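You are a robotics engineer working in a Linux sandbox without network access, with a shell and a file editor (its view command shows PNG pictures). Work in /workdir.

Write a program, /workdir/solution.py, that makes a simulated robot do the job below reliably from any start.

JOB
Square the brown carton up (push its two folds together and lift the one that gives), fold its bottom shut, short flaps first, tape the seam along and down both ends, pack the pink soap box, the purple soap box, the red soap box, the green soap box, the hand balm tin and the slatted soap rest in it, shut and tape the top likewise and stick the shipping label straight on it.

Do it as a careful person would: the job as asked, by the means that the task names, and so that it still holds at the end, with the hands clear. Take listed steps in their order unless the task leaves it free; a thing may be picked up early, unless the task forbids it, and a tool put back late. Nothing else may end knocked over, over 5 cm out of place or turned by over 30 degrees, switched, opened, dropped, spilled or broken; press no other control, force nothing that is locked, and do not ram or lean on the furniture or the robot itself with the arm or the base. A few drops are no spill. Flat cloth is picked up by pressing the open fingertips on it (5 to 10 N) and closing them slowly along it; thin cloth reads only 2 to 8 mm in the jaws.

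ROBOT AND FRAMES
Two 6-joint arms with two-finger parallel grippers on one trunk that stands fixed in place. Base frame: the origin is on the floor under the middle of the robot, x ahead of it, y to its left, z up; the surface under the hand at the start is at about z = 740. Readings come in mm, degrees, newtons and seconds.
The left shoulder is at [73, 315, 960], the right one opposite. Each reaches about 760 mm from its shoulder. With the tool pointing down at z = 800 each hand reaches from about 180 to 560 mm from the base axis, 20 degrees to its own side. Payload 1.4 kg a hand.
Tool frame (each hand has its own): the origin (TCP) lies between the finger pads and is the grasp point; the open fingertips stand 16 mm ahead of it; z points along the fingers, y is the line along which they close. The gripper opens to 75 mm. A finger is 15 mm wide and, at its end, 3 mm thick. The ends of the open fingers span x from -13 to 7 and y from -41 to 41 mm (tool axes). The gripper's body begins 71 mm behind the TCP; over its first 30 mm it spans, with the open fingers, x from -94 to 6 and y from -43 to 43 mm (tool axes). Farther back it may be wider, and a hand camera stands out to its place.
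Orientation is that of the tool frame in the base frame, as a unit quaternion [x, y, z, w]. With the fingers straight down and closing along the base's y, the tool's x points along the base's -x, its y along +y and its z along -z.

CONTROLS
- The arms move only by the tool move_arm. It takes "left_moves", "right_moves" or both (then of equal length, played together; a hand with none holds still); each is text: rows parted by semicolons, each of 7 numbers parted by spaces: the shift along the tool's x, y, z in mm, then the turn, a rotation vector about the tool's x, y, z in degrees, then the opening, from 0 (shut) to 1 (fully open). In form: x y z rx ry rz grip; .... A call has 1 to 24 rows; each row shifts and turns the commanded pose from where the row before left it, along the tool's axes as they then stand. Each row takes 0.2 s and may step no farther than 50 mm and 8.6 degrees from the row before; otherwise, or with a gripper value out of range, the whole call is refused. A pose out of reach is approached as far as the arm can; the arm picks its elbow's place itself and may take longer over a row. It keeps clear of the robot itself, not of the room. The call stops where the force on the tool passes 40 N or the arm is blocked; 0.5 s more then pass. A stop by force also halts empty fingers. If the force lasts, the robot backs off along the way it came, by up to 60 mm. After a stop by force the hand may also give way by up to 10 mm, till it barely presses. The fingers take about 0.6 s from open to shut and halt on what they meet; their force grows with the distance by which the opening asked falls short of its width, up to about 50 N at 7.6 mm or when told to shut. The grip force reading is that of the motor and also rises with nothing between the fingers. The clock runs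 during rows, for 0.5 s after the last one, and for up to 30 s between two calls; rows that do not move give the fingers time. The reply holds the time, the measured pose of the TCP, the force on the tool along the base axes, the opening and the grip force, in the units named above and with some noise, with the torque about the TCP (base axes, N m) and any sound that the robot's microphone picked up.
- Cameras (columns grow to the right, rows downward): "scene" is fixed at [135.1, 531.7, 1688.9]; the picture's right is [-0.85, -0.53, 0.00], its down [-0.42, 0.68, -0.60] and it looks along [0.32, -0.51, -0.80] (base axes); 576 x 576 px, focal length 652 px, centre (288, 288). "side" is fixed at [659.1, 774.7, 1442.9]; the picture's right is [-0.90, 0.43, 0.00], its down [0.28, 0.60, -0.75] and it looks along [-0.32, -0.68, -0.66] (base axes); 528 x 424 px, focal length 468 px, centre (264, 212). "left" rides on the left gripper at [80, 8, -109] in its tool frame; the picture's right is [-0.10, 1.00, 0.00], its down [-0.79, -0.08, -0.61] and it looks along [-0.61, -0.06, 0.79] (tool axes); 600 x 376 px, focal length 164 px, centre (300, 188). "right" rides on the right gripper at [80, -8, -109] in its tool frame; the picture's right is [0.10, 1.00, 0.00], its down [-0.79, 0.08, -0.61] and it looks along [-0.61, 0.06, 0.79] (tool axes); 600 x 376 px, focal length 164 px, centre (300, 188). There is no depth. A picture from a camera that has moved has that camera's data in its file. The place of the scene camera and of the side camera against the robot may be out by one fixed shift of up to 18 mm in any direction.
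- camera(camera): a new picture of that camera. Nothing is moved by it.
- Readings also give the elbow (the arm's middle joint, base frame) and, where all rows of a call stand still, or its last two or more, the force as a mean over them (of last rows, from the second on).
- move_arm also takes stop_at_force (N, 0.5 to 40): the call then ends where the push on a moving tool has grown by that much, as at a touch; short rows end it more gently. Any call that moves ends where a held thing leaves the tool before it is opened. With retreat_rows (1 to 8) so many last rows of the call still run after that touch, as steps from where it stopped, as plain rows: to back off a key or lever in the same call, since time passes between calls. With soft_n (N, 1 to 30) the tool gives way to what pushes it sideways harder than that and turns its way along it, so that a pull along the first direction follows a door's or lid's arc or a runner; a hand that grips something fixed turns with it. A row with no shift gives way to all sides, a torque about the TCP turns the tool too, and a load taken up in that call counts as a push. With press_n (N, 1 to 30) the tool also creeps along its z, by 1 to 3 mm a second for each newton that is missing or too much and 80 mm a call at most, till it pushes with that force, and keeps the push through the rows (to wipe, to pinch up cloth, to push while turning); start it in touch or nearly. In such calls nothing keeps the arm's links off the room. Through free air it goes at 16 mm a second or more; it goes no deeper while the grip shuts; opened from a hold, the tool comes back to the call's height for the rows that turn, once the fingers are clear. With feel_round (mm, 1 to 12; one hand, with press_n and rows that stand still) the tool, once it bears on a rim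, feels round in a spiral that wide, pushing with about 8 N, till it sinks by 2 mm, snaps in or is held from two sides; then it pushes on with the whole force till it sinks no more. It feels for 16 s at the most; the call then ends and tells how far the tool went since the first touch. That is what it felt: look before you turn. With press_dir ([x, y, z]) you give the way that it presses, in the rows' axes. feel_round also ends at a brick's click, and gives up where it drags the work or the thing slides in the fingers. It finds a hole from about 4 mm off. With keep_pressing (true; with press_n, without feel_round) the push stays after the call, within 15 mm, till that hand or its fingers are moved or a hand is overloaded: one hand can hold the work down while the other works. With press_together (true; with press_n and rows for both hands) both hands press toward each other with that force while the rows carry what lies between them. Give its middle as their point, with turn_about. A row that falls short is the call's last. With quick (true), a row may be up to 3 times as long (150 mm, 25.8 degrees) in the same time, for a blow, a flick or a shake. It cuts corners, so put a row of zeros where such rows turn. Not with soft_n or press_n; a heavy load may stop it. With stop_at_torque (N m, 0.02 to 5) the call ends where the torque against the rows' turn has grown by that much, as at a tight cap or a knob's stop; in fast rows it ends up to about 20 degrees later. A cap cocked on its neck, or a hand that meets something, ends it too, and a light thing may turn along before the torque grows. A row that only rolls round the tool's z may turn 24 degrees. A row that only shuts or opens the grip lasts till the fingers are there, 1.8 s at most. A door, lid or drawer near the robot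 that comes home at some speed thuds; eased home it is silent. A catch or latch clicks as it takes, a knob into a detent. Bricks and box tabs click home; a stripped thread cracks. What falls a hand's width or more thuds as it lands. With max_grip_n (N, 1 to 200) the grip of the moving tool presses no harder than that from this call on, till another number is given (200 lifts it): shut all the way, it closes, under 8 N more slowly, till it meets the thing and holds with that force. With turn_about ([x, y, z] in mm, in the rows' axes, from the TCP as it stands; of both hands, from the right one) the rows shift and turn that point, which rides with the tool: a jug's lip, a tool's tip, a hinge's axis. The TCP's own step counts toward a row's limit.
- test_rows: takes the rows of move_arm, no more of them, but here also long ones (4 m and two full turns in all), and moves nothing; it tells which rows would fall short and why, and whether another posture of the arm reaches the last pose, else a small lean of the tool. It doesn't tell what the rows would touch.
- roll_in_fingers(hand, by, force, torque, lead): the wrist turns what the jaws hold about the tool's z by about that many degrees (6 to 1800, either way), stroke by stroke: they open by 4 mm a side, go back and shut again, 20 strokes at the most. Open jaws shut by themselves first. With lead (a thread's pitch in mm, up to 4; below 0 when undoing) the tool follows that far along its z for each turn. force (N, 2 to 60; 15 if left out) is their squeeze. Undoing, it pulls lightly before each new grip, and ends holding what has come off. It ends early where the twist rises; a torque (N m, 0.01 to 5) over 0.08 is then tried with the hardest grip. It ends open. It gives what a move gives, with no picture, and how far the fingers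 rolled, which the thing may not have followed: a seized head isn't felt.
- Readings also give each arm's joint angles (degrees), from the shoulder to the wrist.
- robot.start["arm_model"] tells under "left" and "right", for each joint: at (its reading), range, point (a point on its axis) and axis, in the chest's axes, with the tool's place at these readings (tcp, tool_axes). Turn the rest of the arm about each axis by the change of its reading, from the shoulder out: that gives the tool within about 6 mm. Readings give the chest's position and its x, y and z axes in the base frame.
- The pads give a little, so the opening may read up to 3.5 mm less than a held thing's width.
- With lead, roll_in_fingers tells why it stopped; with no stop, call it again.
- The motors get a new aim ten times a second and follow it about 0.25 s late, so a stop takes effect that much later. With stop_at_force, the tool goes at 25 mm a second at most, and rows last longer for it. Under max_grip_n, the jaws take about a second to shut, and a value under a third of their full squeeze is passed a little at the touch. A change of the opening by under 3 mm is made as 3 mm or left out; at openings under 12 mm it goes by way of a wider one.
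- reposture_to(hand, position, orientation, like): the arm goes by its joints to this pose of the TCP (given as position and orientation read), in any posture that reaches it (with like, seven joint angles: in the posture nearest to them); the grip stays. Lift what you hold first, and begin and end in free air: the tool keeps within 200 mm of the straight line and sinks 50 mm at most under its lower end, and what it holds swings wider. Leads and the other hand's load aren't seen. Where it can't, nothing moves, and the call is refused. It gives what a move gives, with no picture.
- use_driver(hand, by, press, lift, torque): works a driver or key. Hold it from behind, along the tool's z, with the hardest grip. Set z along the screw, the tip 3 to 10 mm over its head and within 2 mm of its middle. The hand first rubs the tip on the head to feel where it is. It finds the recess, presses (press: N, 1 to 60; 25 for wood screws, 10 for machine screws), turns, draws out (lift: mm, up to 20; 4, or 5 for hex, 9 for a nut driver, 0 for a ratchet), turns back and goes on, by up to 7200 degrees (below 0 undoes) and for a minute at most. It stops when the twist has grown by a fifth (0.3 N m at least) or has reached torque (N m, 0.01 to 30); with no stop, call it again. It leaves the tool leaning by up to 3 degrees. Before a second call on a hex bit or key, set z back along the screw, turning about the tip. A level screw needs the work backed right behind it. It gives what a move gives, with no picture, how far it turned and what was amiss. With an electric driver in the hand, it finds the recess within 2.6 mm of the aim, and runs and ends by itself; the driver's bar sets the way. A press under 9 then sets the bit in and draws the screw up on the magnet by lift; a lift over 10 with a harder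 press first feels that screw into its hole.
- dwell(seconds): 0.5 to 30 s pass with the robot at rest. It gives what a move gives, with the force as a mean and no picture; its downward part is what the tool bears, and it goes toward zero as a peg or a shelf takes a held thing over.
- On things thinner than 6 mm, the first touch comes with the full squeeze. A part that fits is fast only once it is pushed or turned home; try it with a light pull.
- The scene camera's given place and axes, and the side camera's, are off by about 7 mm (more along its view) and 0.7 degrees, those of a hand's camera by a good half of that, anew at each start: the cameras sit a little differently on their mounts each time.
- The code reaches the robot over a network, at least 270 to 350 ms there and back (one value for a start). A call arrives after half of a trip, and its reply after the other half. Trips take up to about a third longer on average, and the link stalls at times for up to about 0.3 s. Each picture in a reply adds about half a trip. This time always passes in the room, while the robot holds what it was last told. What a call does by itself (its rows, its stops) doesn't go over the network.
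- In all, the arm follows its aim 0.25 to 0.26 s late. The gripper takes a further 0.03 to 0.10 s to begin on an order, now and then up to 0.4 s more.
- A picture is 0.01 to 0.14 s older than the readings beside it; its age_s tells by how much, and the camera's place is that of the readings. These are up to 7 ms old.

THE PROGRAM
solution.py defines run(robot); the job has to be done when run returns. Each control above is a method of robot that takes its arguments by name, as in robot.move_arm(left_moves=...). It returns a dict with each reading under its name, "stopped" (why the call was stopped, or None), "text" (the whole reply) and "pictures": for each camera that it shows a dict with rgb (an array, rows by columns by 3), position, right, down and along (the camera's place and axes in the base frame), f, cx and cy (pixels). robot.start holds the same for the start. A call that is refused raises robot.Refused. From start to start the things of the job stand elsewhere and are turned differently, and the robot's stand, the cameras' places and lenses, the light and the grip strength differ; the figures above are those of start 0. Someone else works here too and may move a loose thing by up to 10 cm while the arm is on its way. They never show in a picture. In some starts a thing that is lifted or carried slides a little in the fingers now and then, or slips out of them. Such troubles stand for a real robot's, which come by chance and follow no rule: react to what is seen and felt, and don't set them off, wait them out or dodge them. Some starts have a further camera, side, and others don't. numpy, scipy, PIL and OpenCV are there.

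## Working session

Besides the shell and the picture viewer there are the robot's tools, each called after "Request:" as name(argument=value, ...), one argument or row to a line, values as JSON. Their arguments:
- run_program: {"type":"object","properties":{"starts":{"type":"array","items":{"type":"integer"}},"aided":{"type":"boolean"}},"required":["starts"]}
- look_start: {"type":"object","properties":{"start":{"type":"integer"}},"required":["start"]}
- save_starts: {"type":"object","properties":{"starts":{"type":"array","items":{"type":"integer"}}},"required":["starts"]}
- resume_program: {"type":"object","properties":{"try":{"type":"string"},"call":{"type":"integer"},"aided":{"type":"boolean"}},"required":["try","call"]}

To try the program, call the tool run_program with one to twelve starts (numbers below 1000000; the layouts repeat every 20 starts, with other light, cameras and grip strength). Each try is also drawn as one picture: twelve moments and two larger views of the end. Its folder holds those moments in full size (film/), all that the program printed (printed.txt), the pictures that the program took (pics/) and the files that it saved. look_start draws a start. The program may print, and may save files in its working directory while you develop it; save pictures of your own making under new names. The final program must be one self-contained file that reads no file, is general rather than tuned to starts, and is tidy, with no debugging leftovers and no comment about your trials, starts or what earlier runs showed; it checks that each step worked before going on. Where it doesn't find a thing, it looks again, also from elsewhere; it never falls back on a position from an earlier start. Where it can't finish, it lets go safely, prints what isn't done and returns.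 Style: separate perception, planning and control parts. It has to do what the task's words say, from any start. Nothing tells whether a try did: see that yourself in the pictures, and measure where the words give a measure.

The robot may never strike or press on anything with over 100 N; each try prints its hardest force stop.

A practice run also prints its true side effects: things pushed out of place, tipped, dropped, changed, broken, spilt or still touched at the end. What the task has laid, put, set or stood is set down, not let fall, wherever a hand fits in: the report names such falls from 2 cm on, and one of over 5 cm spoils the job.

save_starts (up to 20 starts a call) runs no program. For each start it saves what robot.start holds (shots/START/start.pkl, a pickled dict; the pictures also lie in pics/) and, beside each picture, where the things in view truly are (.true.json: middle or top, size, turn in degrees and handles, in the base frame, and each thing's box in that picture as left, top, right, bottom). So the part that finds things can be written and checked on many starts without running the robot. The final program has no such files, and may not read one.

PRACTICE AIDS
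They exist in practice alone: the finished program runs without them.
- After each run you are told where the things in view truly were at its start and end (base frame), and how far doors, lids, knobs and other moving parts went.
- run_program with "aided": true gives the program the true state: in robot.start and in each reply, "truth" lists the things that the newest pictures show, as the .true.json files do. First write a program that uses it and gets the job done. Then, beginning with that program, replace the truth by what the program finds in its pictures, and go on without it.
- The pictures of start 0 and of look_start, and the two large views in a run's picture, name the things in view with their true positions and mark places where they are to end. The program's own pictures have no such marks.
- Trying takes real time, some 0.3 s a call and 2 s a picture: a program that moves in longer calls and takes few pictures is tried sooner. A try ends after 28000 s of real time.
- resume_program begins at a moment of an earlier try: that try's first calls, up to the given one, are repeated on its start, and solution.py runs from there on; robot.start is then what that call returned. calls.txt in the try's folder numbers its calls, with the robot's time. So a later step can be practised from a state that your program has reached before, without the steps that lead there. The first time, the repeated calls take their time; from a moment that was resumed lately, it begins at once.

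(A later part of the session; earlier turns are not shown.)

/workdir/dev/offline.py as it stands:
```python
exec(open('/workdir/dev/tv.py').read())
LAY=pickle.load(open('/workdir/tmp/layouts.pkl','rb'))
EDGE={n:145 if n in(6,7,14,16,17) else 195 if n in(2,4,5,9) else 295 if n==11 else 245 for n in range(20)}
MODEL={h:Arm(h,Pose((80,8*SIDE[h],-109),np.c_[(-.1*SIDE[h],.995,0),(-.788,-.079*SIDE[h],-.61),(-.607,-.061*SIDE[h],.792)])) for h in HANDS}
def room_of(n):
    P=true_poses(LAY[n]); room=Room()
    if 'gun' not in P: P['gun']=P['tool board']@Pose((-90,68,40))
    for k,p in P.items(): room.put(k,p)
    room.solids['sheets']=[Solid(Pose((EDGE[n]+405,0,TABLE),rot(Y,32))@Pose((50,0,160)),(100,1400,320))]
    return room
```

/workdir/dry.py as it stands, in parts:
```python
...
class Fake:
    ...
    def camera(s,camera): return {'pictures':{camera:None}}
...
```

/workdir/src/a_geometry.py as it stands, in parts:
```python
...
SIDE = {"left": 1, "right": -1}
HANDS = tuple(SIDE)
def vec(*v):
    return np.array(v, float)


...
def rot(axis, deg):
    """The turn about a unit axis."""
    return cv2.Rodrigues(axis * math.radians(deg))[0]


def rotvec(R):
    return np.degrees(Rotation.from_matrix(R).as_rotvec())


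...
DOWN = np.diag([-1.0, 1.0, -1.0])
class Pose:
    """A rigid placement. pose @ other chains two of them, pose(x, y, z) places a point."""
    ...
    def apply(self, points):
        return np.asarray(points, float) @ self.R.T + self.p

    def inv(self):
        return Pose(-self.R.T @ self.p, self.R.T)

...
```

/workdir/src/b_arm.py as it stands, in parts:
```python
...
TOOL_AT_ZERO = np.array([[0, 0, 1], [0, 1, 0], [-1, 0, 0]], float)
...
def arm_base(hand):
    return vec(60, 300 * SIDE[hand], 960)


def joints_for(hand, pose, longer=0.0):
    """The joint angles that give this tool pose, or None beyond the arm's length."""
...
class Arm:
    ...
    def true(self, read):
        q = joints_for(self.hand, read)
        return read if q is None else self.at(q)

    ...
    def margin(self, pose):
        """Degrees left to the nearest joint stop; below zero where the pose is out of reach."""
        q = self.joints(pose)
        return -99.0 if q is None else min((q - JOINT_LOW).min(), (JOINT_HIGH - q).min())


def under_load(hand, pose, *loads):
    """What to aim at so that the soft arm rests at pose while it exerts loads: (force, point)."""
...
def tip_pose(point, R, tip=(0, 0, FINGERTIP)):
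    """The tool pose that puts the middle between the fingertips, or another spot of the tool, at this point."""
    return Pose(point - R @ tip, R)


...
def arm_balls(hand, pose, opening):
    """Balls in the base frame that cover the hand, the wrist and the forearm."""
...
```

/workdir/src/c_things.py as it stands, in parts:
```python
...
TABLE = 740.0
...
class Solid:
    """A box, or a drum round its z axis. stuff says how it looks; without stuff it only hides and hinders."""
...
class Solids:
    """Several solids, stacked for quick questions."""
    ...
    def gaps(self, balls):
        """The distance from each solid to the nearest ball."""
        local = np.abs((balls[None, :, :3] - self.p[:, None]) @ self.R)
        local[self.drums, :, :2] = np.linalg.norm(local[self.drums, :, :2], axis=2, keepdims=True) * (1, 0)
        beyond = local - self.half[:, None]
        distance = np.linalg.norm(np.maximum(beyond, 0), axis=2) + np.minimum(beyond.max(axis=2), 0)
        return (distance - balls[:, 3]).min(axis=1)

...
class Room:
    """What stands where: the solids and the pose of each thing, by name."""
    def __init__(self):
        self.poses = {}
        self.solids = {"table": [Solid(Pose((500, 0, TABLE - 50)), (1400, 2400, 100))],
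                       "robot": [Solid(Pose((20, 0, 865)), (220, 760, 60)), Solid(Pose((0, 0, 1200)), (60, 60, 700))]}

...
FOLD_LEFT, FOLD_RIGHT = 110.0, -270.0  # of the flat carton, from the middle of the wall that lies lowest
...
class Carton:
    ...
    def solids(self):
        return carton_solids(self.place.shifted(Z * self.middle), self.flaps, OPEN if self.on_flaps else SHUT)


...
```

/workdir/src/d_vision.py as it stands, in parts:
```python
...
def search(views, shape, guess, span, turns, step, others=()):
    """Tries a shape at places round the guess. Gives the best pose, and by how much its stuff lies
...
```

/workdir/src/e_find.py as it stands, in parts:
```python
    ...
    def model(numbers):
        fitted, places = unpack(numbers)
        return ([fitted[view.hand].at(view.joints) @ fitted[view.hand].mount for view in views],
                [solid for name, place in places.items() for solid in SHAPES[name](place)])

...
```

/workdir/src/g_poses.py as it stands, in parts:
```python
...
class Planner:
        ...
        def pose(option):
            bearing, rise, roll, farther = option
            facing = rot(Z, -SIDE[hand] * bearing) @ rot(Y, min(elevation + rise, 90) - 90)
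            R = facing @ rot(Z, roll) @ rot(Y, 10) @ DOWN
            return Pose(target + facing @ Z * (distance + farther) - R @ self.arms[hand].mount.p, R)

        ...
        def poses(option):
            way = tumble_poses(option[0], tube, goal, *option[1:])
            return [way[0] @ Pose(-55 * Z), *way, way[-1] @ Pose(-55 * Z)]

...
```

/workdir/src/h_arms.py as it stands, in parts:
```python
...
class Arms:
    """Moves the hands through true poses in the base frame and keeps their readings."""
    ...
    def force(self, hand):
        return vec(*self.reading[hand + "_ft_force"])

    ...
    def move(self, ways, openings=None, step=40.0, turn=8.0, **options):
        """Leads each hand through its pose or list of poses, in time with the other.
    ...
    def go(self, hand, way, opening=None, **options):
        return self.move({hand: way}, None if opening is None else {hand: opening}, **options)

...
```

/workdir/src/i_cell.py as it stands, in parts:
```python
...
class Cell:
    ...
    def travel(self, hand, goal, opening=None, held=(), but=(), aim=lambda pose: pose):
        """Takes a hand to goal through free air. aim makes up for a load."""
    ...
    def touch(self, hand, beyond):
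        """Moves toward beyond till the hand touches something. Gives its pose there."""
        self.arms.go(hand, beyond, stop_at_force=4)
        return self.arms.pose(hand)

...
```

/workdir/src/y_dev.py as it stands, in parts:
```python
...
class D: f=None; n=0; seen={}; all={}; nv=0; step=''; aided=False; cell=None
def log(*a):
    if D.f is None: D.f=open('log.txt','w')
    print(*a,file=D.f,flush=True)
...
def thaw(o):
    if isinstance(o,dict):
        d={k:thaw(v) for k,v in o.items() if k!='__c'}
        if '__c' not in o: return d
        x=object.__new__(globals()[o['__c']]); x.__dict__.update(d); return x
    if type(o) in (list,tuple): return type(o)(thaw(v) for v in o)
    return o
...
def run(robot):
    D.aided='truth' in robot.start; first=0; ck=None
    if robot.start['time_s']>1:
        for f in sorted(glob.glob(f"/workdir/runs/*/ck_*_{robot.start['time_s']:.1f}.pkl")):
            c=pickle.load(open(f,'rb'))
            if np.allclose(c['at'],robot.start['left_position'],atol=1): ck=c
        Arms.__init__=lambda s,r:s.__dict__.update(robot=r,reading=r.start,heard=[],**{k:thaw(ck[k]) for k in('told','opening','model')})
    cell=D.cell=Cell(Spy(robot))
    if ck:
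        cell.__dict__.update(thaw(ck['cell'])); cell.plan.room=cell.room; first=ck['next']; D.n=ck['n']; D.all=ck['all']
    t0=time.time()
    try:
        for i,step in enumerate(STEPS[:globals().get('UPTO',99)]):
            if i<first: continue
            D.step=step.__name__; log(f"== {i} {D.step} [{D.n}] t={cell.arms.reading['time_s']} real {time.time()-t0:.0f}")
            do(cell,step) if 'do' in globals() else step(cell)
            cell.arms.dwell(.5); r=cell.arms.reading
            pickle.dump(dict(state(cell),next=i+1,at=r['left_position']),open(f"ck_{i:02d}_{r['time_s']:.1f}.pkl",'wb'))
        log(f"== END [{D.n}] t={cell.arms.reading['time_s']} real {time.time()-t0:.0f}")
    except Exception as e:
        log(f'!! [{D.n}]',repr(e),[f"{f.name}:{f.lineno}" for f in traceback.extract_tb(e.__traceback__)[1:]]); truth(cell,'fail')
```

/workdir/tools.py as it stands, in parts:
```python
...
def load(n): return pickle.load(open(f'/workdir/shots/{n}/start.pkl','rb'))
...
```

```bash
cd /workdir && cat > tmp/x1.py <<'E'

def keepout(cell):
    arms=cell.arms; out=[]
    for h in HANDS:
      for y in (-200,-100,0,100,200):
        if y*SIDE[h]<-50 or (h=='left' and y!=100): continue
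        for z in (765,830,900,980):
          for name,R in (('down',DOWN),('t20',rot(Y,-20)@DOWN),('yaw',rot(Z,-60*SIDE[h])@DOWN),('horiz',rot(Z,-35*SIDE[h])@rot(Y,20)@rot(X,90*SIDE[h])@TOOL_AT_ZERO)):
            A=Pose((400,y,z),R)
            if joints_for(h,A) is None or arms.model[h].margin(A)<0: continue
            l=arms.told[h].inv()@A; d=R.T@(-30*X)
            rows=[' '.join(f'{v:.3f}' for v in (*l.p,*rotvec(l.R),0))]+[' '.join(f'{v:.3f}' for v in (*d,0,0,0,0))]*11
            t=arms.robot.r.test_rows(**{h+'_moves':';'.join(rows)})['text']
            out.append((h,A.p,R,name,t))
    pickle.dump(out,open('keep.pkl','wb'))
def gridx(cell):
    arms=cell.arms; flat=cell.room.poses['carton']; x=-25
    TIP={'left':vec(0,0,16),'right':vec(7,-25,16)}
    RR={'left':rot(X,-22)@DOWN,'right':rot(X,18)@rot(Y,-20)@DOWN}
    def at(h,y,z,push=(0,0,0)):
        p=flat(x,y,z); return under_load(h,tip_pose(p,flat.R@RR[h],TIP[h]),(flat.R@push,p))
    tip=lambda h:flat.inv().apply(arms.pose(h).apply(TIP[h]))
    cell.travel('left',at('left',122,100),0); cell.travel('right',at('right',-284,100),50)
    lev={}
    for h,y in (('left',120),('right',-282)):
        for k in range(2):
            arms.go(h,at(h,y,12),step=25); cell.touch(h,at(h,y,-12)); lev[h]=tip(h)[2]; log('level',h,tip(h),arms.force(h))
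    def push(F,zl,zr):
        arms.move({'left':at('left',FOLD_LEFT-.25*F,zl,(0,-F,0)),'right':at('right',FOLD_RIGHT-1+.25*F,zr,(0,F,0))},step=8)
    for hl,hr in [(a,b) for a in (2,4) for b in (5,7,9,11,13)]+[(.5,9),(6,9),(3,9)]:
        zl,zr=lev['left']+hl,lev['right']+hr
        arms.move({'left':at('left',119,zl),'right':at('right',-279,zr)})
        push(0,zl,zr); o=[tip('left')-lev['left']*Z,tip('right')-lev['right']*Z]
        push(10,zl,zr); push(28,zl,zr); o+=[tip('left')-lev['left']*Z,tip('right')-lev['right']*Z]
        if o[2][1]<85 or o[3][1]>-245: log(hl,hr,'slid',*o); 
        else:
            push(28,zl,zr+25); arms.robot.camera(camera='scene'); log(hl,hr,*o,arms.force('left')[1],arms.force('right')[1],'shear',D.seen['brown carton left wall']['now'])
            push(10,zl,zr+4)
        push(0,zl,zr+2); arms.move({'left':at('left',119,zl+1),'right':at('right',-279,zr+2)})
        arms.robot.camera(camera='scene'); t=D.seen.get('brown carton'); log('     after',D.seen['brown carton left wall']['now'],t and t['centre'])
STEPS=[survey,keepout,gridx]
E
./mk "$(cat tmp/x1.py)"
```

```text
(no output)
```

Request:
resume_program(
  try="064_start3",
  call=36,
  aided=true,
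)

```text
start 3: the program ran to its end; ended at 145 s after 73 calls; force stops 0; side effects: none; picture: runs/065_start3/film.png
truly, at the start (base frame, mm): pink soap box middle [342.0, 325.0, 766.0], turned -79.0 degrees; brown carton inside top [344.0, 58.0, 823.0], turned -88.0 degrees; purple soap box middle [355.0, 236.0, 766.0], turned -81.0 degrees; red soap box middle [454.0, 340.0, 766.0], turned -83.0 degrees; green soap box middle [467.0, 251.0, 766.0], turned -85.0 degrees; hand balm tin middle [553.0, 356.0, 763.0], turned -82.0 degrees; slatted soap rest middle [581.0, 267.0, 760.0], turned 8.0 degrees; shipping label middle [521.0, -464.0, 826.0], turned -95.0 degrees; brown carton back bottom flap middle [302.0, -103.0, 751.0], turned to 0.0 degrees (shut 90.0, open 0.0); brown carton back wall middle [394.0, -100.0, 751.0], turned to 178.0 degrees (shut 90.0, open 0.0); brown carton front bottom flap middle [297.0, 57.0, 742.0], turned to 0.0 degrees (shut 90.0, open 0.0); brown carton left bottom flap middle [300.0, 87.0, 748.0], turned to 0.0 degrees (shut 90.0, open 0.0); brown carton right wall middle [395.0, -130.0, 745.0], turned to 2.0 degrees (shut 90.0, open 0.0); order board middle [460.0, 296.0, 745.0], turned -82.0 degrees; brown carton left wall middle [388.0, 90.0, 748.0], turned to 2.0 degrees (shut 90.0, open 0.0); brown carton back top flap middle [485.0, -97.0, 751.0], turned to 0.0 degrees (shut 90.0, open 0.0)
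truly, at the end (base frame, mm): pink soap box middle [342.0, 325.0, 766.0], turned -79.0 degrees; brown carton inside top [344.0, 58.0, 823.0], turned -88.0 degrees; purple soap box middle [363.0, 175.0, 766.0], turned -66.0 degrees; red soap box middle [454.0, 340.0, 766.0], turned -83.0 degrees; green soap box middle [467.0, 251.0, 766.0], turned -85.0 degrees; hand balm tin middle [553.0, 356.0, 763.0], turned -82.0 degrees; slatted soap rest middle [581.0, 267.0, 760.0], turned 8.0 degrees; shipping label middle [521.0, -464.0, 826.0], turned -95.0 degrees; brown carton back bottom flap middle [303.0, -103.0, 751.0], turned to 0.0 degrees (shut 90.0, open 0.0); brown carton right bottom flap middle [307.0, -133.0, 745.0], turned to 0.0 degrees (shut 90.0, open 0.0); brown carton back wall middle [394.0, -100.0, 751.0], turned to 178.0 degrees (shut 90.0, open 0.0); brown carton right wall middle [395.0, -130.0, 745.0], turned to 2.0 degrees (shut 90.0, open 0.0); order board middle [460.0, 296.0, 745.0], turned -82.0 degrees; brown carton right top flap middle [482.0, -127.0, 745.0], turned to -0.0 degrees (shut 90.0, open 0.0); brown carton back top flap middle [485.0, -97.0, 751.0], turned to 0.0 degrees (shut 90.0, open 0.0); brown carton front bottom flap middle [297.0, 57.0, 742.0], turned to 0.0 degrees (shut 90.0, open 0.0)
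truly, parts that move: brown carton back bottom flap turns from 90 (shut) to 0 (open) degrees: 0 at the start, 0 to 0 on the way, 0 at the end; brown carton back wall turns from 90 (shut) to 0 (open) degrees: 178 at the start, 178 to 178 on the way, 178 at the end; brown carton front bottom flap turns from 90 (shut) to 0 (open) degrees: 0 at the start, 0 to 0 on the way, 0 at the end; brown carton left bottom flap turns from 90 (shut) to 0 (open) degrees: 0 at the start, 0 to 0 on the way, 0 at the end; brown carton right wall turns from 90 (shut) to 0 (open) degrees: 2 at the start, 2 to 2 on the way, 2 at the end; brown carton left wall turns from 90 (shut) to 0 (open) degrees: 2 at the start, 2 to 2 on the way, 2 at the end; brown carton back top flap turns from 90 (shut) to 0 (open) degrees: 0 at the start, 0 to 0 on the way, 0 at the end; brown carton right top flap turns from 90 (shut) to 0 (open) degrees: -0 at the start, -0 to -0 on the way, -0 at the end
```

```bash
cd /workdir && ./lg 65; python3 - <<'E'
import pickle
o=pickle.load(open('/workdir/runs/065_start3/keep.pkl','rb'))
print(len(o)); print(o[0][4][:600])
E
```

```text
#### 065_start3
== 1 keepout [36] t=94.9 real 0
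== 2 gridx [37] t=115.2 real 19
level left [-25.7 119.5 7.5] [-0.8 0.4 0.6]
level left [-24.2 119.3 7.7] [-1.2 0.2 1.2]
level right [-27.3 -281.3 6.9] [0.2 0.1 -0.2]
level right [-25.2 -283.3 6.2] [1.7 0.1 0.4]
2 5 slid [-25.8 110.4 2.3] [-23.6 -271.2 5.4] [-30.9 39.4 36.5] [-11.3 -177 49 ]
!! [54] KeyError('brown carton left wall') ['gridx:1663']
 [55] TRUE fail (398,-40,-10.0) z21 up[-8.3 38.4 41.3] shear None
54
left hand would fall short: row 9, 10, 11, 12 (row 9: the arm would meet the robot's body; short by 12.0 mm and 0.0 degrees; no clear posture reaches the last pose from here)
```

View /workdir/runs/065_start3/film.png

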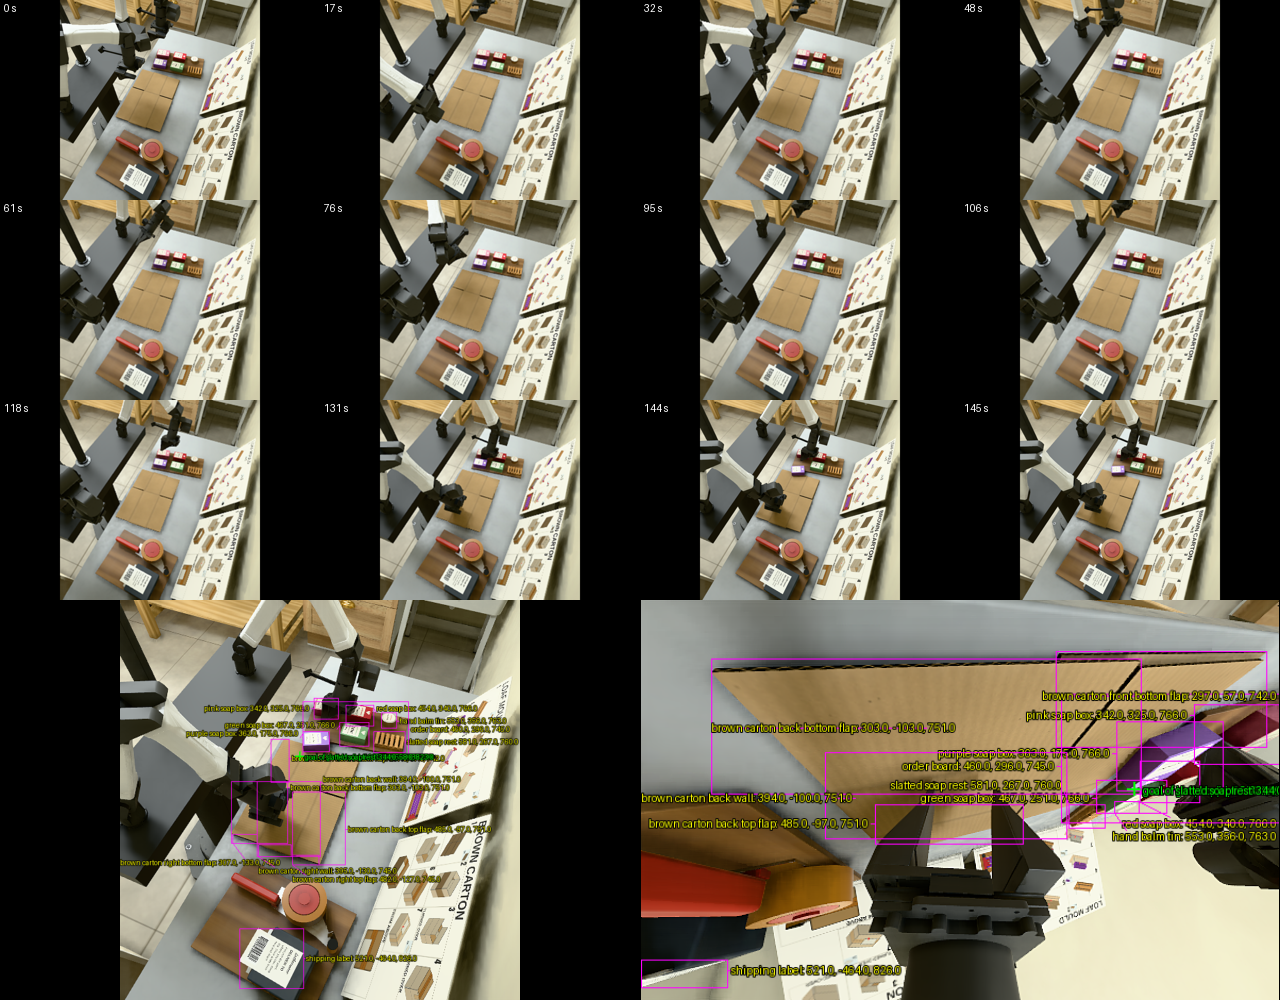

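```bash
cd /workdir && cat > dev/rec.py <<'E'
"""python3 dev/rec.py RUNDIR from to [hand]: true tip, aim and force per call"""
exec(open('/workdir/dev/offline.py').read())
import glob
def rundir(a):
    n,_,s=a.partition('_'); return sorted(glob.glob(f'/workdir/runs/{int(n):03d}_start{s or "*"}'))[0]
def load_rec(d):
    f=open(d+'/rec.pkl','rb'); R=[]
    while 1:
        try: R.append(pickle.load(f))
        except EOFError: return R
def model_of(d):
    for f in sorted(glob.glob(d+'/ck_*.pkl'))[-1:]+sorted(glob.glob(d+'/v0*.pkl'))[-1:]+sorted(glob.glob('/workdir/runs/*_'+d.split('_')[-1]+'/ck_00*'))[-1:]:
        c=pickle.load(open(f,'rb')); return thaw(c.get('state',c)['model'])
def rpose(r,h): return Pose(r[h+'_position'],Rotation.from_quat(r[h+'_orientation']).as_matrix())
if __name__=='__main__':
    d=rundir(sys.argv[1]); M=model_of(d)
    for r in load_rec(d):
        if int(sys.argv[2])<=r['n']<=int(sys.argv[3]):
            for h in HANDS:
                if len(sys.argv)<5 or h[0] in sys.argv[4]:
                    P=M[h].true(rpose(r,h)); A=M[h].true(Pose(*r['aim'][h]))
                    print(r['n'],h[0],'t%.1f'%r['time_s'],P(0,0,16)-TABLE*Z,'aim+',A(0,0,16)-P(0,0,16),'F',np.array(r[h+'_ft_force']),'w',r[h+'_gripper_width'],(r['stopped'] or '')[:40])
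E
python3 dev/rec.py 65 38 53 | sed 's/  */ /g; s/\[ /[/g' ; python3 dev/rec.py 64_3 72 76 | sed 's/  */ /g; s/\[ /[/g'
```

```text
38 l t117.7 [343.2 270.3 100.5] aim+ [1.1 1.3 -0.5] F [-1.1 0.3 0.4] w 0.0 
38 r t117.7 [287.6 -346.6 268. ] aim+ [-0.8 -0.2 -1. ] F [0.6 -0.3 -0.6] w 0.0 
39 l t120.8 [343.2 270.2 100.5] aim+ [1.1 1.4 -0.5] F [-1.4 -0.1 0.6] w 0.0 
39 r t120.8 [350.2 -111.3 109.9] aim+ [-0. -0.2 0. ] F [-0.1 -0.2 1.2] w 49.5 
40 l t122.5 [344.1 269.7 10.2] aim+ [0.2 -0.1 1.8] F [-2.3 -0.8 0.5] w 0.0 
40 r t122.5 [350. -110.9 110. ] aim+ [0.3 -0.6 -0.1] F [1.4 0.6 0.3] w 49.5 
41 l t123.9 [343.5 269.1 7.5] aim+ [0.8 0.5 -19.5] F [-0.8 0.4 0.6] w 0.0 stopped in row 1 (left hand): the force 
41 r t123.9 [349.9 -111.2 109.8] aim+ [0.4 -0.3 0.1] F [-0.1 0.1 0.2] w 49.5 stopped in row 1 (left hand): the force 
42 l t125.0 [344.9 268.9 12. ] aim+ [-0.5 0.7 -0. ] F [1.4 0.8 -1. ] w 0.0 
42 r t125.0 [349.9 -111.2 109.8] aim+ [0.4 -0.3 0.1] F [0.4 0.9 0.2] w 49.5 
43 l t126.5 [345.1 268.9 7.7] aim+ [-0.7 0.7 -19.7] F [-1.2 0.2 1.2] w 0.0 stopped in row 1 (left hand): the force 
43 r t126.5 [349.3 -111.7 109.7] aim+ [0.9 0.2 0.2] F [0. 0.7 -0.2] w 49.5 stopped in row 1 (left hand): the force 
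44 l t128.1 [345. 268.8 7.8] aim+ [0.1 0.1 -0.1] F [0.6 0.1 0. ] w 0.0 
44 r t128.1 [348.3 -110.9 23. ] aim+ [2. 1.4 -1.1] F [-1.1 0.1 1.8] w 49.5 
45 l t129.7 [344.9 268.7 7.9] aim+ [0.2 0.2 -0.2] F [2.4 -0.4 -1. ] w 0.0 stopped in row 1 (right hand): the force
45 r t129.7 [348.1 -108.8 17.1] aim+ [2.1 -0.7 -19.1] F [0.2 0.1 -0.2] w 49.5 stopped in row 1 (right hand): the force
46 l t130.7 [344.8 268.8 7.8] aim+ [0.3 0.1 -0.1] F [1.5 1.1 -0.3] w 0.0 
46 r t130.7 [350.3 -110. 20.9] aim+ [-0.1 0.5 1.1] F [2.3 1. -2.5] w 49.5 
47 l t132.2 [344.7 268.7 7.8] aim+ [0.4 0.2 -0.1] F [1.6 0.5 -0.7] w 0.0 stopped in row 1 (right hand): the force
47 r t132.2 [350.2 -110.5 15.9] aim+ [0. 1.1 -18. ] F [1.7 0.1 0.4] w 49.5 stopped in row 1 (right hand): the force
48 l t133.3 [344.2 268.7 9. ] aim+ [0.1 -0.1 0.6] F [0. 0.4 -0.8] w 0.0 
48 r t133.3 [350.8 -106.9 20. ] aim+ [-0.5 0.4 1.1] F [-0.6 -1.6 -0.3] w 49.5 
49 l t134.6 [343.4 259.9 10. ] aim+ [0.9 -0.4 -0.4] F [1.7 0.6 -0.5] w 0.0 
49 r t134.6 [351.6 -98.5 21.5] aim+ [-1.3 0.1 -0.4] F [-0.6 -0.5 0.8] w 49.5 
50 l t136.5 [341.9 234.6 20. ] aim+ [0.2 -1.9 -0.2] F [1.4 0.5 0.3] w 0.0 
50 r t136.5 [356.7 -64.9 36.6] aim+ [-0.1 0.3 0.2] F [-0.8 -0.4 -0.7] w 49.5 
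51 l t138.9 [338.3 189. 44.1] aim+ [0.3 -0.3 0.8] F [-2.1 -0.8 1.6] w 0.0 
51 r t138.9 [361.8 -9.5 73.4] aim+ [-1.1 0.6 1. ] F [-0.3 -0.3 0.9] w 49.5 
52 l t142.4 [342.6 259.2 10.2] aim+ [1.8 0.4 -0.6] F [-2.2 -0.7 -0.3] w 0.0 
52 r t142.4 [350.7 -96.7 24.5] aim+ [-0.4 -1.8 -1.4] F [-1.2 -0.5 1.1] w 49.5 
53 l t143.5 [344.3 269.2 11.6] aim+ [0. -0.6 -1. ] F [-1.8 -0.8 0.8] w 0.0 
53 r t143.5 [349.5 -106.3 23. ] aim+ [0.8 -0.2 0.1] F [1.4 1. -1.5] w 49.5 
72 l t185.3 [385.3 167.2 15.3] aim+ [0.8 0.9 -1.2] F [1. 0.4 0.5] w 0.0 
72 r t185.3 [390.1 -215.5 119.7] aim+ [-0.1 0.5 0. ] F [-1.2 -0.2 -0.3] w 49.7 
73 l t187.2 [384.5 167. -2.4] aim+ [1.6 1. -9.6] F [0.9 -0.8 2. ] w 0.0 stopped in row 1 (left hand): the force 
73 r t187.2 [389.9 -215.3 119.1] aim+ [0. 0.3 0.6] F [-0.8 0.1 0.2] w 49.7 stopped in row 1 (left hand): the force 
74 l t188.7 [386.5 165. 0.3] aim+ [-0.3 -1. 0.3] F [0.2 0.3 1. ] w 0.0 
74 r t188.7 [389.9 -215.3 119.1] aim+ [0. 0.3 0.6] F [-0.1 -0.1 0.4] w 49.7 
75 l t190.6 [386.5 165.1 0.3] aim+ [-0.3 -1.1 0.3] F [0.5 0.1 0.4] w 0.0 
75 r t190.6 [390.2 -212.9 21.1] aim+ [-0. 2.1 0.6] F [0. -0.7 0.4] w 49.7 
76 l t192.4 [386.7 165.6 0.4] aim+ [-0.5 -1.6 0.2] F [-0.7 0. 0.9] w 0.0 stopped in row 1 (right hand): the force
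76 r t192.4 [390.7 -213.1 6.5] aim+ [-0.5 2.4 -10.7] F [-0.4 -0.1 1.9] w 49.5 stopped in row 1 (right hand): the force
```

```bash
cd /workdir && python3 - <<'E'
s=open('src/y_dev.py').read()
old=s[s.index("        for f in sorted(glob.glob(f\"/workdir/runs"):s.index("        Arms.__init__=")]
new="""        cks=[(f,pickle.load(open(f,'rb'))) for f in sorted(glob.glob(f"/workdir/runs/*/ck_*_{robot.start['time_s']:.1f}.pkl"),reverse=True)]
        f,ck=min(cks,key=lambda c:round(np.abs(np.subtract(c[1]['at'],robot.start['left_position'])).sum(),2)); log('resumed',f)
"""
s=s.replace(old,new); open('src/y_dev.py','w').write(s)
E
rm -f runs/065_start3/ck_*; sed -i 's/STEPS=\[survey,keepout,gridx\]/STEPS=[survey,gridx]/; s/arms.robot.camera(camera=.scene.); log(hl,hr,\*o/log(hl,hr,*o/; s/D.seen\[.brown carton left wall.\]\[.now.\])$/shear(cell))/; s/arms.robot.camera(camera=.scene.); t=D.seen.get(.brown carton.); log(.*$/log("     after",shear(cell))/' tmp/x1.py
cat >> tmp/x1.py <<'E'
def shear(cell):
    cell.arms.robot.camera(camera='scene'); return [(t['now'],t['centre']) for k,t in D.seen.items() if k in('brown carton left wall','brown carton right wall','brown carton back wall')][0]
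E
./mk "$(cat tmp/x1.py)"
cat > tmp/k1.py <<'E'
exec(open('/workdir/dev/offline.py').read())
import re
o=pickle.load(open('/workdir/runs/065_start3/keep.pkl','rb'))
for h,p,R,name,t in o:
    m=re.search(r"row (\d+): ([^;]*); short by ([\d.]+)",t)
    if not m: print(h,p,name,'free'); continue
    x=400-30*(int(m[1])-1)+float(m[3]); P=Pose((x,p[1],p[2]),R)
    if 'body' in m[2]:
        B=arm_balls(h,P,0); S=Solids(Room().solids['robot']); g=np.array([S.gaps(B[i:i+1]) for i in range(len(B))])
        i,j=np.unravel_index(g.argmin(),g.shape); print(h[0],p[1:],name,'x %.0f gap %.0f'%(x,g.min()),'post' if j else 'bar',i,B[i])
E
python3 tmp/k1.py | sed 's/  */ /g; s/\[ /[/g'
```

```text
l [100. 765.] down x 172 gap -38 bar 0 [90. 100. 877. 20.]
l [100. 765.] t20 x 303 gap 38 bar 0 [187.6 100. 842.2 20. ]
l [100. 765.] yaw x 199 gap 8 bar 0 [158. 171. 877. 20.]
l [100. 830.] down x 171 gap 27 bar 0 [89. 100. 942. 20.]
l [100. 830.] t20 x 181 gap -8 bar 0 [65.6 100. 907.2 20. ]
l [100. 830.] yaw x 178 gap 17 bar 14 [158.3 78.2 916. 18. ]
left [400. 100. 900.] down free
left [400. 100. 900.] t20 free
left [400. 100. 900.] yaw free
left [400. 100. 980.] t20 free
l [100. 980.] horiz x 105 gap 23 post 27 [11.5 65.4 1011.3 12. ]
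r [-200. 765.] down x 186 gap -38 bar 0 [104. -200. 877. 20.]
r [-200. 765.] t20 x 303 gap 38 bar 0 [187.6 -200. 842.2 20. ]
r [-200. 765.] yaw x 197 gap 6 bar 0 [156. -271. 877. 20.]
r [-200. 830.] down x 171 gap 27 bar 0 [89. -200. 942. 20.]
r [-200. 830.] t20 x 181 gap -8 bar 0 [65.6 -200. 907.2 20. ]
r [-200. 830.] yaw x 178 gap 17 bar 16 [158.3 -178.2 916. 18. ]
r [-200. 900.] down x 93 gap -11 bar 17 [91. -198.5 887. 3. ]
r [-200. 900.] t20 x 120 gap -10 bar 17 [122.6 -198.5 887.1 3. ]
r [-200. 900.] yaw x 157 gap 18 bar 19 [153.9 -199.4 900. 6. ]
right [400. -200. 980.] down free
right [400. -200. 980.] yaw free
r [-100. 765.] down x 170 gap -38 bar 0 [88. -100. 877. 20.]
r [-100. 765.] t20 x 303 gap 38 bar 0 [187.6 -100. 842.2 20. ]
r [-100. 765.] yaw x 197 gap 6 bar 0 [156. -171. 877. 20.]
r [-100. 830.] down x 170 gap 27 bar 0 [88. -100. 942. 20.]
r [-100. 830.] t20 x 180 gap -8 bar 0 [64.6 -100. 907.2 20. ]
r [-100. 830.] yaw x 178 gap 17 bar 16 [158.3 -78.2 916. 18. ]
right [400. -100. 900.] down free
right [400. -100. 900.] t20 free
right [400. -100. 900.] yaw free
right [400. -100. 980.] down free
right [400. -100. 980.] t20 free
right [400. -100. 980.] yaw free
r [-100. 980.] horiz x 105 gap 23 post 38 [11.5 -65.4 1011.3 12. ]
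r [0. 765.] down x 170 gap -38 bar 0 [88. 0. 877. 20.]
r [0. 765.] t20 x 302 gap 37 bar 0 [186.6 0. 842.2 20. ]
r [0. 765.] yaw x 197 gap 6 bar 0 [156. -71. 877. 20.]
r [0. 830.] down x 170 gap 27 bar 0 [88. 0. 942. 20.]
r [0. 830.] t20 x 179 gap -8 bar 0 [63.6 0. 907.2 20. ]
r [0. 830.] yaw x 176 gap 16 bar 16 [156.3 21.8 916. 18. ]
r [0. 830.] horiz x 319 gap -25 bar 40 [139.1 -115.9 915.9 48. ]
r [0. 900.] down x 87 gap -45 post 0 [5. 0. 1012. 20.]
r [0. 900.] t20 x 122 gap -43 post 0 [6.6 0. 977.2 20. ]
right [400. 0. 900.] yaw free
r [0. 900.] horiz x 176 gap -43 post 39 [17.9 -19.6 998.6 33. ]
r [0. 980.] t20 x 122 gap -43 post 0 [6.6 0. 1057.2 20. ]
r [0. 980.] horiz x 176 gap -43 post 39 [17.9 -19.6 1078.6 33. ]
```

Request:
resume_program(
  try="064_start3",
  call=36,
  aided=true,
)

```text
start 3: the program ran to its end; ended at 266 s after 102 calls; force stops 0; side effects: none; picture: runs/066_start3/film.png
truly, at the start (base frame, mm): pink soap box middle [342.0, 325.0, 766.0], turned -79.0 degrees; brown carton inside top [344.0, 58.0, 823.0], turned -88.0 degrees; purple soap box middle [355.0, 236.0, 766.0], turned -81.0 degrees; red soap box middle [454.0, 340.0, 766.0], turned -83.0 degrees; green soap box middle [467.0, 251.0, 766.0], turned -85.0 degrees; hand balm tin middle [553.0, 356.0, 763.0], turned -82.0 degrees; slatted soap rest middle [581.0, 267.0, 760.0], turned 8.0 degrees; shipping label middle [521.0, -464.0, 826.0], turned -95.0 degrees; brown carton back bottom flap middle [302.0, -103.0, 751.0], turned to 0.0 degrees (shut 90.0, open 0.0); brown carton back wall middle [394.0, -100.0, 751.0], turned to 178.0 degrees (shut 90.0, open 0.0); brown carton front bottom flap middle [297.0, 57.0, 742.0], turned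 to 0.0 degrees (shut 90.0, open 0.0); brown carton left bottom flap middle [300.0, 87.0, 748.0], turned to 0.0 degrees (shut 90.0, open 0.0); brown carton right wall middle [395.0, -130.0, 745.0], turned to 2.0 degrees (shut 90.0, open 0.0); order board middle [460.0, 296.0, 745.0], turned -82.0 degrees; brown carton left wall middle [388.0, 90.0, 748.0], turned to 2.0 degrees (shut 90.0, open 0.0); brown carton back top flap middle [485.0, -97.0, 751.0], turned to 0.0 degrees (shut 90.0, open 0.0)
truly, at the end (base frame, mm): brown carton middle [389.0, 60.0, 742.0], turned -88.0 degrees; pink soap box middle [342.0, 325.0, 766.0], turned -79.0 degrees; brown carton inside top [344.0, 59.0, 823.0], turned -88.0 degrees; purple soap box middle [363.0, 174.0, 766.0], turned -65.0 degrees; red soap box middle [454.0, 340.0, 766.0], turned -83.0 degrees; green soap box middle [467.0, 251.0, 766.0], turned -85.0 degrees; hand balm tin middle [553.0, 356.0, 763.0], turned -82.0 degrees; slatted soap rest middle [581.0, 267.0, 760.0], turned 8.0 degrees; shipping label middle [521.0, -464.0, 826.0], turned -95.0 degrees; brown carton back bottom flap middle [302.0, -103.0, 751.0], turned to 0.0 degrees (shut 90.0, open 0.0); brown carton back wall middle [394.0, -100.0, 751.0], turned to 178.0 degrees (shut 90.0, open 0.0); brown carton right wall middle [395.0, -130.0, 745.0], turned to 2.0 degrees (shut 90.0, open 0.0); order board middle [460.0, 296.0, 745.0], turned -82.0 degrees; brown carton right top flap middle [482.0, -127.0, 745.0], turned to -0.0 degrees (shut 90.0, open 0.0); brown carton back top flap middle [485.0, -97.0, 751.0], turned to 0.0 degrees (shut 90.0, open 0.0); brown carton front bottom flap middle [297.0, 57.0, 742.0], turned to 0.0 degrees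 (shut 90.0, open 0.0)
truly, parts that move: brown carton back bottom flap turns from 90 (shut) to 0 (open) degrees: 0 at the start, 0 to 0 on the way, 0 at the end; brown carton back wall turns from 90 (shut) to 0 (open) degrees: 178 at the start, 178 to 178 on the way, 178 at the end; brown carton front bottom flap turns from 90 (shut) to 0 (open) degrees: 0 at the start, 0 to 0 on the way, 0 at the end; brown carton left bottom flap turns from 90 (shut) to 0 (open) degrees: 0 at the start, 0 to 0 on the way, 0 at the end; brown carton right wall turns from 90 (shut) to 0 (open) degrees: 2 at the start, 2 to 2 on the way, 2 at the end; brown carton left wall turns from 90 (shut) to 0 (open) degrees: 2 at the start, 2 to 2 on the way, 2 at the end; brown carton back top flap turns from 90 (shut) to 0 (open) degrees: 0 at the start, 0 to 0 on the way, 0 at the end; brown carton right bottom flap turns from 90 (shut) to 0 (open) degrees: -0 at the start, -0 to -0 on the way, 0 at the end
```

```bash
cd /workdir && ./lg 66
```

```text
#### 066_start3
resumed /workdir/runs/064_start4/ck_00_94.9.pkl
== 1 gridx [36] t=94.9 real 0
level left [-25.6 119.6 7.7] [-0.6 -0.7 0.9]
level left [-25 119.4 7.5] [0.8 1.1 1.2]
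level right [-25.7 -284.5 6 ] [-1 -0.4 2.6]
level right [-24.7 -281.6 6.1] [0.6 0.2 -0.2]
2 5 slid [-25.2 110.1 1.9] [-23.9 -269.5 5.6] [-29.7 40 36.9] [-11.4 -176.5 49.2]
 after (178.0, [394.0, -100.0, 751.0])
2 7 slid [-25.4 110.5 2.8] [-24.6 -270.3 8 ] [-30.8 40.1 36 ] [-13.3 -176.9 51.8]
 after (178.0, [394.0, -100.0, 751.0])
2 9 slid [-24.7 111.2 2.2] [-24.9 -270.9 9.3] [-31 41.2 37.6] [-12.1 -177.6 53.4]
 after (178.0, [394.0, -100.0, 751.0])
2 11 slid [-25.4 111.1 2.4] [-24.3 -271 12.3] [-30.1 40.3 36 ] [-12.5 -176.6 55.8]
 after (178.0, [394.0, -100.0, 751.0])
2 13 slid [-25.3 110 2.1] [-24.4 -270 13.1] [-30.7 40.4 37.4] [-12.5 -176.8 57.2]
 after (178.0, [394.0, -100.0, 751.0])
4 5 slid [-26.3 111.2 3.5] [-25.1 -270.6 5.1] [-30 41.5 38.3] [-11.3 -176.5 48.8]
 after (178.0, [394.0, -100.0, 751.0])
4 7 slid [-25.8 111.5 4.1] [-23 -270.6 7.4] [-29.6 41.6 39.1] [-12.3 -177 50.6]
 after (178.0, [394.0, -100.0, 751.0])
4 9 slid [-26.1 112.5 3.8] [-24.8 -271.3 8.6] [-30.7 41.5 38.1] [-12.3 -177.8 52.4]
 after (178.0, [394.0, -100.0, 751.0])
4 11 slid [-26.3 112.2 4.3] [-24.1 -271.1 10.7] [-30.1 42.1 39.5] [-12.5 -177.3 54.5]
 after (178.0, [394.0, -100.0, 751.0])
4 13 slid [-25.2 111.7 4.1] [-24.5 -272 12.4] [-29.4 41.9 38.7] [-12.7 -176.9 56 ]
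 after (178.0, [394.0, -100.0, 751.0])
0.5 9 slid [-26.3 112.3 0.5] [-23.4 -272.5 8.2] [-30.5 42.7 34.9] [-11 -178.3 51.6]
 after (178.0, [394.0, -100.0, 751.0])
6 9 slid [-26.5 113.4 5.1] [-24.2 -273 8.5] [-31.1 43.2 40.4] [-10.8 -177.9 51.9]
 after (178.0, [394.0, -100.0, 751.0])
3 9 slid [-26.6 113 2.7] [-24.8 -272.4 8.2] [-30.4 43.6 37 ] [-11.5 -178 52 ]
 after (178.0, [394.0, -100.0, 751.0])
== END [138] t=266.1 real 150
```

```bash
cd /workdir && python3 - <<'E'
s=open('src/y_dev.py').read()
old=s[s.index("        cks=[(f,"):s.index("        Arms.__init__=")]
s=s.replace(old,"        ck=pickle.load(open(FROM,'rb'))\n"); open('src/y_dev.py','w').write(s)
s=open('src/c_things.py').read()
s=s.replace("""[Solid(Pose((20, 0, 865)), (220, 760, 60)), Solid(Pose((0, 0, 1200)), (60, 60, 700))]}""","""[Solid(Pose((20, 0, 800)), (268, 760, 116)), Solid(Pose((0, 0, 1200)), (60, 60, 700))]
                       + [Solid(Pose(arm_base(hand) - 60 * Z), (110, 110, 120), drum=True) for hand in HANDS]}""")
open('src/c_things.py','w').write(s)
E
cat > rs <<'E'
#!/bin/bash
# ./rs RUN_START STEP [extra python]: dev build that resumes at step STEP (number); prints the try and the call
cd /workdir; r=${1%_*}; s=${1#*_}; d=runs/$(printf %03d $((10#$r)))_start$s
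f=$(ls $d/ck_$(printf %02d $(($2-1)))_*.pkl | tail -1)
./mk "FROM='/workdir/$f'
$3"; python3 -c "import pickle;print('${d#runs/}',pickle.load(open('$f','rb'))['n'])"
E
chmod +x rs; rm -f runs/066_start3/ck_*; ./rs 64_3 1 "$(cat tmp/x1.py)"
```

```text
064_start3 36
```

Request:
resume_program(
  try="064_start3",
  call=36,
  aided=true,
)

```text
start 3: the program ran to its end; ended at 256 s after 102 calls; force stops 0; side effects: none; picture: runs/067_start3/film.png
truly, at the start (base frame, mm): pink soap box middle [342.0, 325.0, 766.0], turned -79.0 degrees; brown carton inside top [344.0, 58.0, 823.0], turned -88.0 degrees; purple soap box middle [355.0, 236.0, 766.0], turned -81.0 degrees; red soap box middle [454.0, 340.0, 766.0], turned -83.0 degrees; green soap box middle [467.0, 251.0, 766.0], turned -85.0 degrees; hand balm tin middle [553.0, 356.0, 763.0], turned -82.0 degrees; slatted soap rest middle [581.0, 267.0, 760.0], turned 8.0 degrees; shipping label middle [521.0, -464.0, 826.0], turned -95.0 degrees; brown carton back bottom flap middle [302.0, -103.0, 751.0], turned to 0.0 degrees (shut 90.0, open 0.0); brown carton back wall middle [394.0, -100.0, 751.0], turned to 178.0 degrees (shut 90.0, open 0.0); brown carton front bottom flap middle [297.0, 57.0, 742.0], turned to 0.0 degrees (shut 90.0, open 0.0); brown carton left bottom flap middle [300.0, 87.0, 748.0], turned to 0.0 degrees (shut 90.0, open 0.0); brown carton right wall middle [395.0, -130.0, 745.0], turned to 2.0 degrees (shut 90.0, open 0.0); order board middle [460.0, 296.0, 745.0], turned -82.0 degrees; brown carton left wall middle [388.0, 90.0, 748.0], turned to 2.0 degrees (shut 90.0, open 0.0); brown carton back top flap middle [485.0, -97.0, 751.0], turned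 to 0.0 degrees (shut 90.0, open 0.0)
truly, at the end (base frame, mm): brown carton middle [397.0, 81.0, 742.0], turned -87.0 degrees; pink soap box middle [342.0, 325.0, 766.0], turned -79.0 degrees; brown carton inside top [352.0, 79.0, 823.0], turned -87.0 degrees; purple soap box middle [355.0, 236.0, 766.0], turned -81.0 degrees; red soap box middle [454.0, 340.0, 766.0], turned -83.0 degrees; green soap box middle [466.0, 251.0, 766.0], turned -85.0 degrees; hand balm tin middle [553.0, 356.0, 763.0], turned -82.0 degrees; slatted soap rest middle [581.0, 267.0, 760.0], turned 8.0 degrees; shipping label middle [521.0, -464.0, 826.0], turned -95.0 degrees; brown carton left wall middle [395.0, 111.0, 748.0], turned to 2.0 degrees (shut 90.0, open 0.0); brown carton left bottom flap middle [308.0, 106.0, 748.0], turned to 0.0 degrees (shut 90.0, open 0.0); brown carton right wall middle [407.0, -109.0, 745.0], turned to 2.0 degrees (shut 90.0, open 0.0); brown carton right bottom flap middle [319.0, -113.0, 745.0], turned to -0.0 degrees (shut 90.0, open 0.0); brown carton front bottom flap middle [306.0, 76.0, 742.0], turned to 0.0 degrees (shut 90.0, open 0.0); brown carton back wall middle [405.0, -79.0, 751.0], turned to 178.0 degrees (shut 90.0, open 0.0); brown carton back bottom flap middle [314.0, -84.0, 751.0], turned to 0.0 degrees (shut 90.0, open 0.0)
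truly, parts that move: brown carton back bottom flap turns from 90 (shut) to 0 (open) degrees: 0 at the start, 0 to 0 on the way, 0 at the end; brown carton back wall turns from 90 (shut) to 0 (open) degrees: 178 at the start, 178 to 178 on the way, 178 at the end; brown carton front bottom flap turns from 90 (shut) to 0 (open) degrees: 0 at the start, 0 to 0 on the way, 0 at the end; brown carton left bottom flap turns from 90 (shut) to 0 (open) degrees: 0 at the start, 0 to 0 on the way, 0 at the end; brown carton right wall turns from 90 (shut) to 0 (open) degrees: 2 at the start, 2 to 2 on the way, 2 at the end; brown carton left wall turns from 90 (shut) to 0 (open) degrees: 2 at the start, 2 to 2 on the way, 2 at the end; brown carton back top flap turns from 90 (shut) to 0 (open) degrees: 0 at the start, 0 to 0 on the way, 0 at the end; brown carton right bottom flap turns from 90 (shut) to 0 (open) degrees: -0 at the start, -0 to -0 on the way, -0 at the end
```

```bash
cd /workdir && ./lg 67 | grep -v after
```

```text
#### 067_start3
== 1 gridx [36] t=94.9 real 0
level left [-25.4 116.7 3.3] [0.8 -0.2 0 ]
level left [-25.7 119.8 4.9] [2.1 0.6 -2.2]
level right [-26.7 -284.3 -1.4] [-1.2 -0.6 3.5]
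level right [-25.4 -280.9 -1.3] [1 -0.1 2.6]
2 5 slid [-25.2 110.1 2.4] [-24.8 -271.2 5.4] [-19 40.5 37.9] [-27.7 -189.4 34.1]
2 7 slid [-25.6 110.3 2.3] [-24.8 -271.6 7.9] [-19.6 40.1 37.6] [-29.2 -189.5 37.1]
2 9 slid [-24.9 110.7 2.1] [-25.1 -271 9.6] [-19.9 41.4 37.2] [-29.1 -189.4 39 ]
2 11 slid [-25.5 110.5 2.6] [-24.9 -271.4 12.6] [-19.9 39.4 37.1] [-29 -188.1 42.3]
2 13 slid [-26.1 109.5 1.9] [-24.6 -269.8 14 ] [-21.1 40.1 37.1] [-29.1 -187.6 43.9]
4 5 slid [-26.1 110.6 3 ] [-25 -270 7.3] [-20.6 40.6 38.8] [-28.3 -188.2 36.9]
4 7 slid [-25.8 109.5 3.4] [-24.6 -271.3 8.6] [-19.9 40.1 38.1] [-28.4 -187.8 38 ]
4 9 slid [-26 110.2 3.3] [-25.3 -269.6 10.4] [-20.9 40.3 38.9] [-29 -188.4 40.1]
4 11 slid [-26.4 110.6 3.2] [-24.2 -269.4 13.1] [-20.5 39.2 39.1] [-28.8 -187.5 42.1]
4 13 slid [-24.9 109.1 2.9] [-24.6 -269.6 14.6] [-20.2 40.2 38 ] [-28.2 -187.3 45 ]
0.5 9 slid [-28 111.2 -0.2] [-24.4 -269.9 10.9] [-20.1 40 34.7] [-28.2 -187.9 41.9]
6 9 slid [-26.2 110 4.8] [-24.4 -270.2 12 ] [-21.5 39.8 40 ] [-28 -187.5 40.7]
3 9 slid [-25.6 109.7 1.4] [-25.2 -269.3 12.2] [-21 39.4 36.4] [-28.4 -186.9 41.4]
== END [138] t=256.2 real 150
```

```bash
cd /workdir && cat > tmp/x1.py <<'E'
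def gridx(cell):
    arms=cell.arms; flat=cell.room.poses['carton']; x=-25
    TIP={'left':vec(0,0,16),'right':vec(7,-25,16)}
    def at(h,y,z,push=(0,0,0),lean=8):
        R=rot(X,-lean)@DOWN if h=='left' else rot(X,18)@rot(Y,-20)@DOWN
        p=flat(x,y,z); return under_load(h,tip_pose(p,flat.R@R,TIP[h]),(flat.R@push,p))
    tip=lambda h:flat.inv().apply(arms.pose(h).apply(TIP[h]))
    cell.travel('left',at('left',122,100),0); cell.travel('right',at('right',-284,100),50)
    lev={}
    for h,y in (('left',120),('right',-282)):
        for k in range(2):
            arms.go(h,at(h,y,12),step=25); cell.touch(h,at(h,y,-12)); lev[h]=tip(h)[2]; log('level',h,tip(h),arms.force(h))
    def push(F,zl,zr):
        arms.move({'left':at('left',FOLD_LEFT-2-.25*F,zl,(0,-F,0),20+F/3),'right':at('right',FOLD_RIGHT-5+.25*F,zr,(0,F,0))},step=8)
    for hl,hr in [(a,b) for a in (3,1.5) for b in (5,7,9,11,13)]+[(4.5,9),(6,9)]:
        zl,zr=lev['left']+hl,lev['right']+hr
        arms.move({'left':at('left',115,zl),'right':at('right',-283,zr)})
        push(0,zl,zr); o=[tip('left')-lev['left']*Z,tip('right')-lev['right']*Z]
        push(8,zl,zr); log('   8:',tip('left')[1:],tip('right')[1:])
        if tip('left')[1]<92 or tip('right')[1]>-255: log(hl,hr,'slid',*o)
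        else:
            push(28,zl,zr); o+=[tip('left')-lev['left']*Z,tip('right')-lev['right']*Z]
            push(28,zl,zr+25); log(hl,hr,*[a[1:] for a in o],arms.force('left')[1],arms.force('right')[1],'shear',shear(cell))
            push(10,zl,zr+4)
        push(0,zl,zr+2); arms.move({'left':at('left',115,zl+1),'right':at('right',-283,zr+2)})
        log("     after",shear(cell))
def shear(cell):
    cell.arms.robot.camera(camera='scene'); return [(t['now'],t['centre']) for k,t in D.seen.items() if k in('brown carton left wall','brown carton right wall','brown carton back wall')][0]
STEPS=[survey,gridx]
E
./rs 64_3 1 "$(cat tmp/x1.py)"
```

```text
064_start3 36
```

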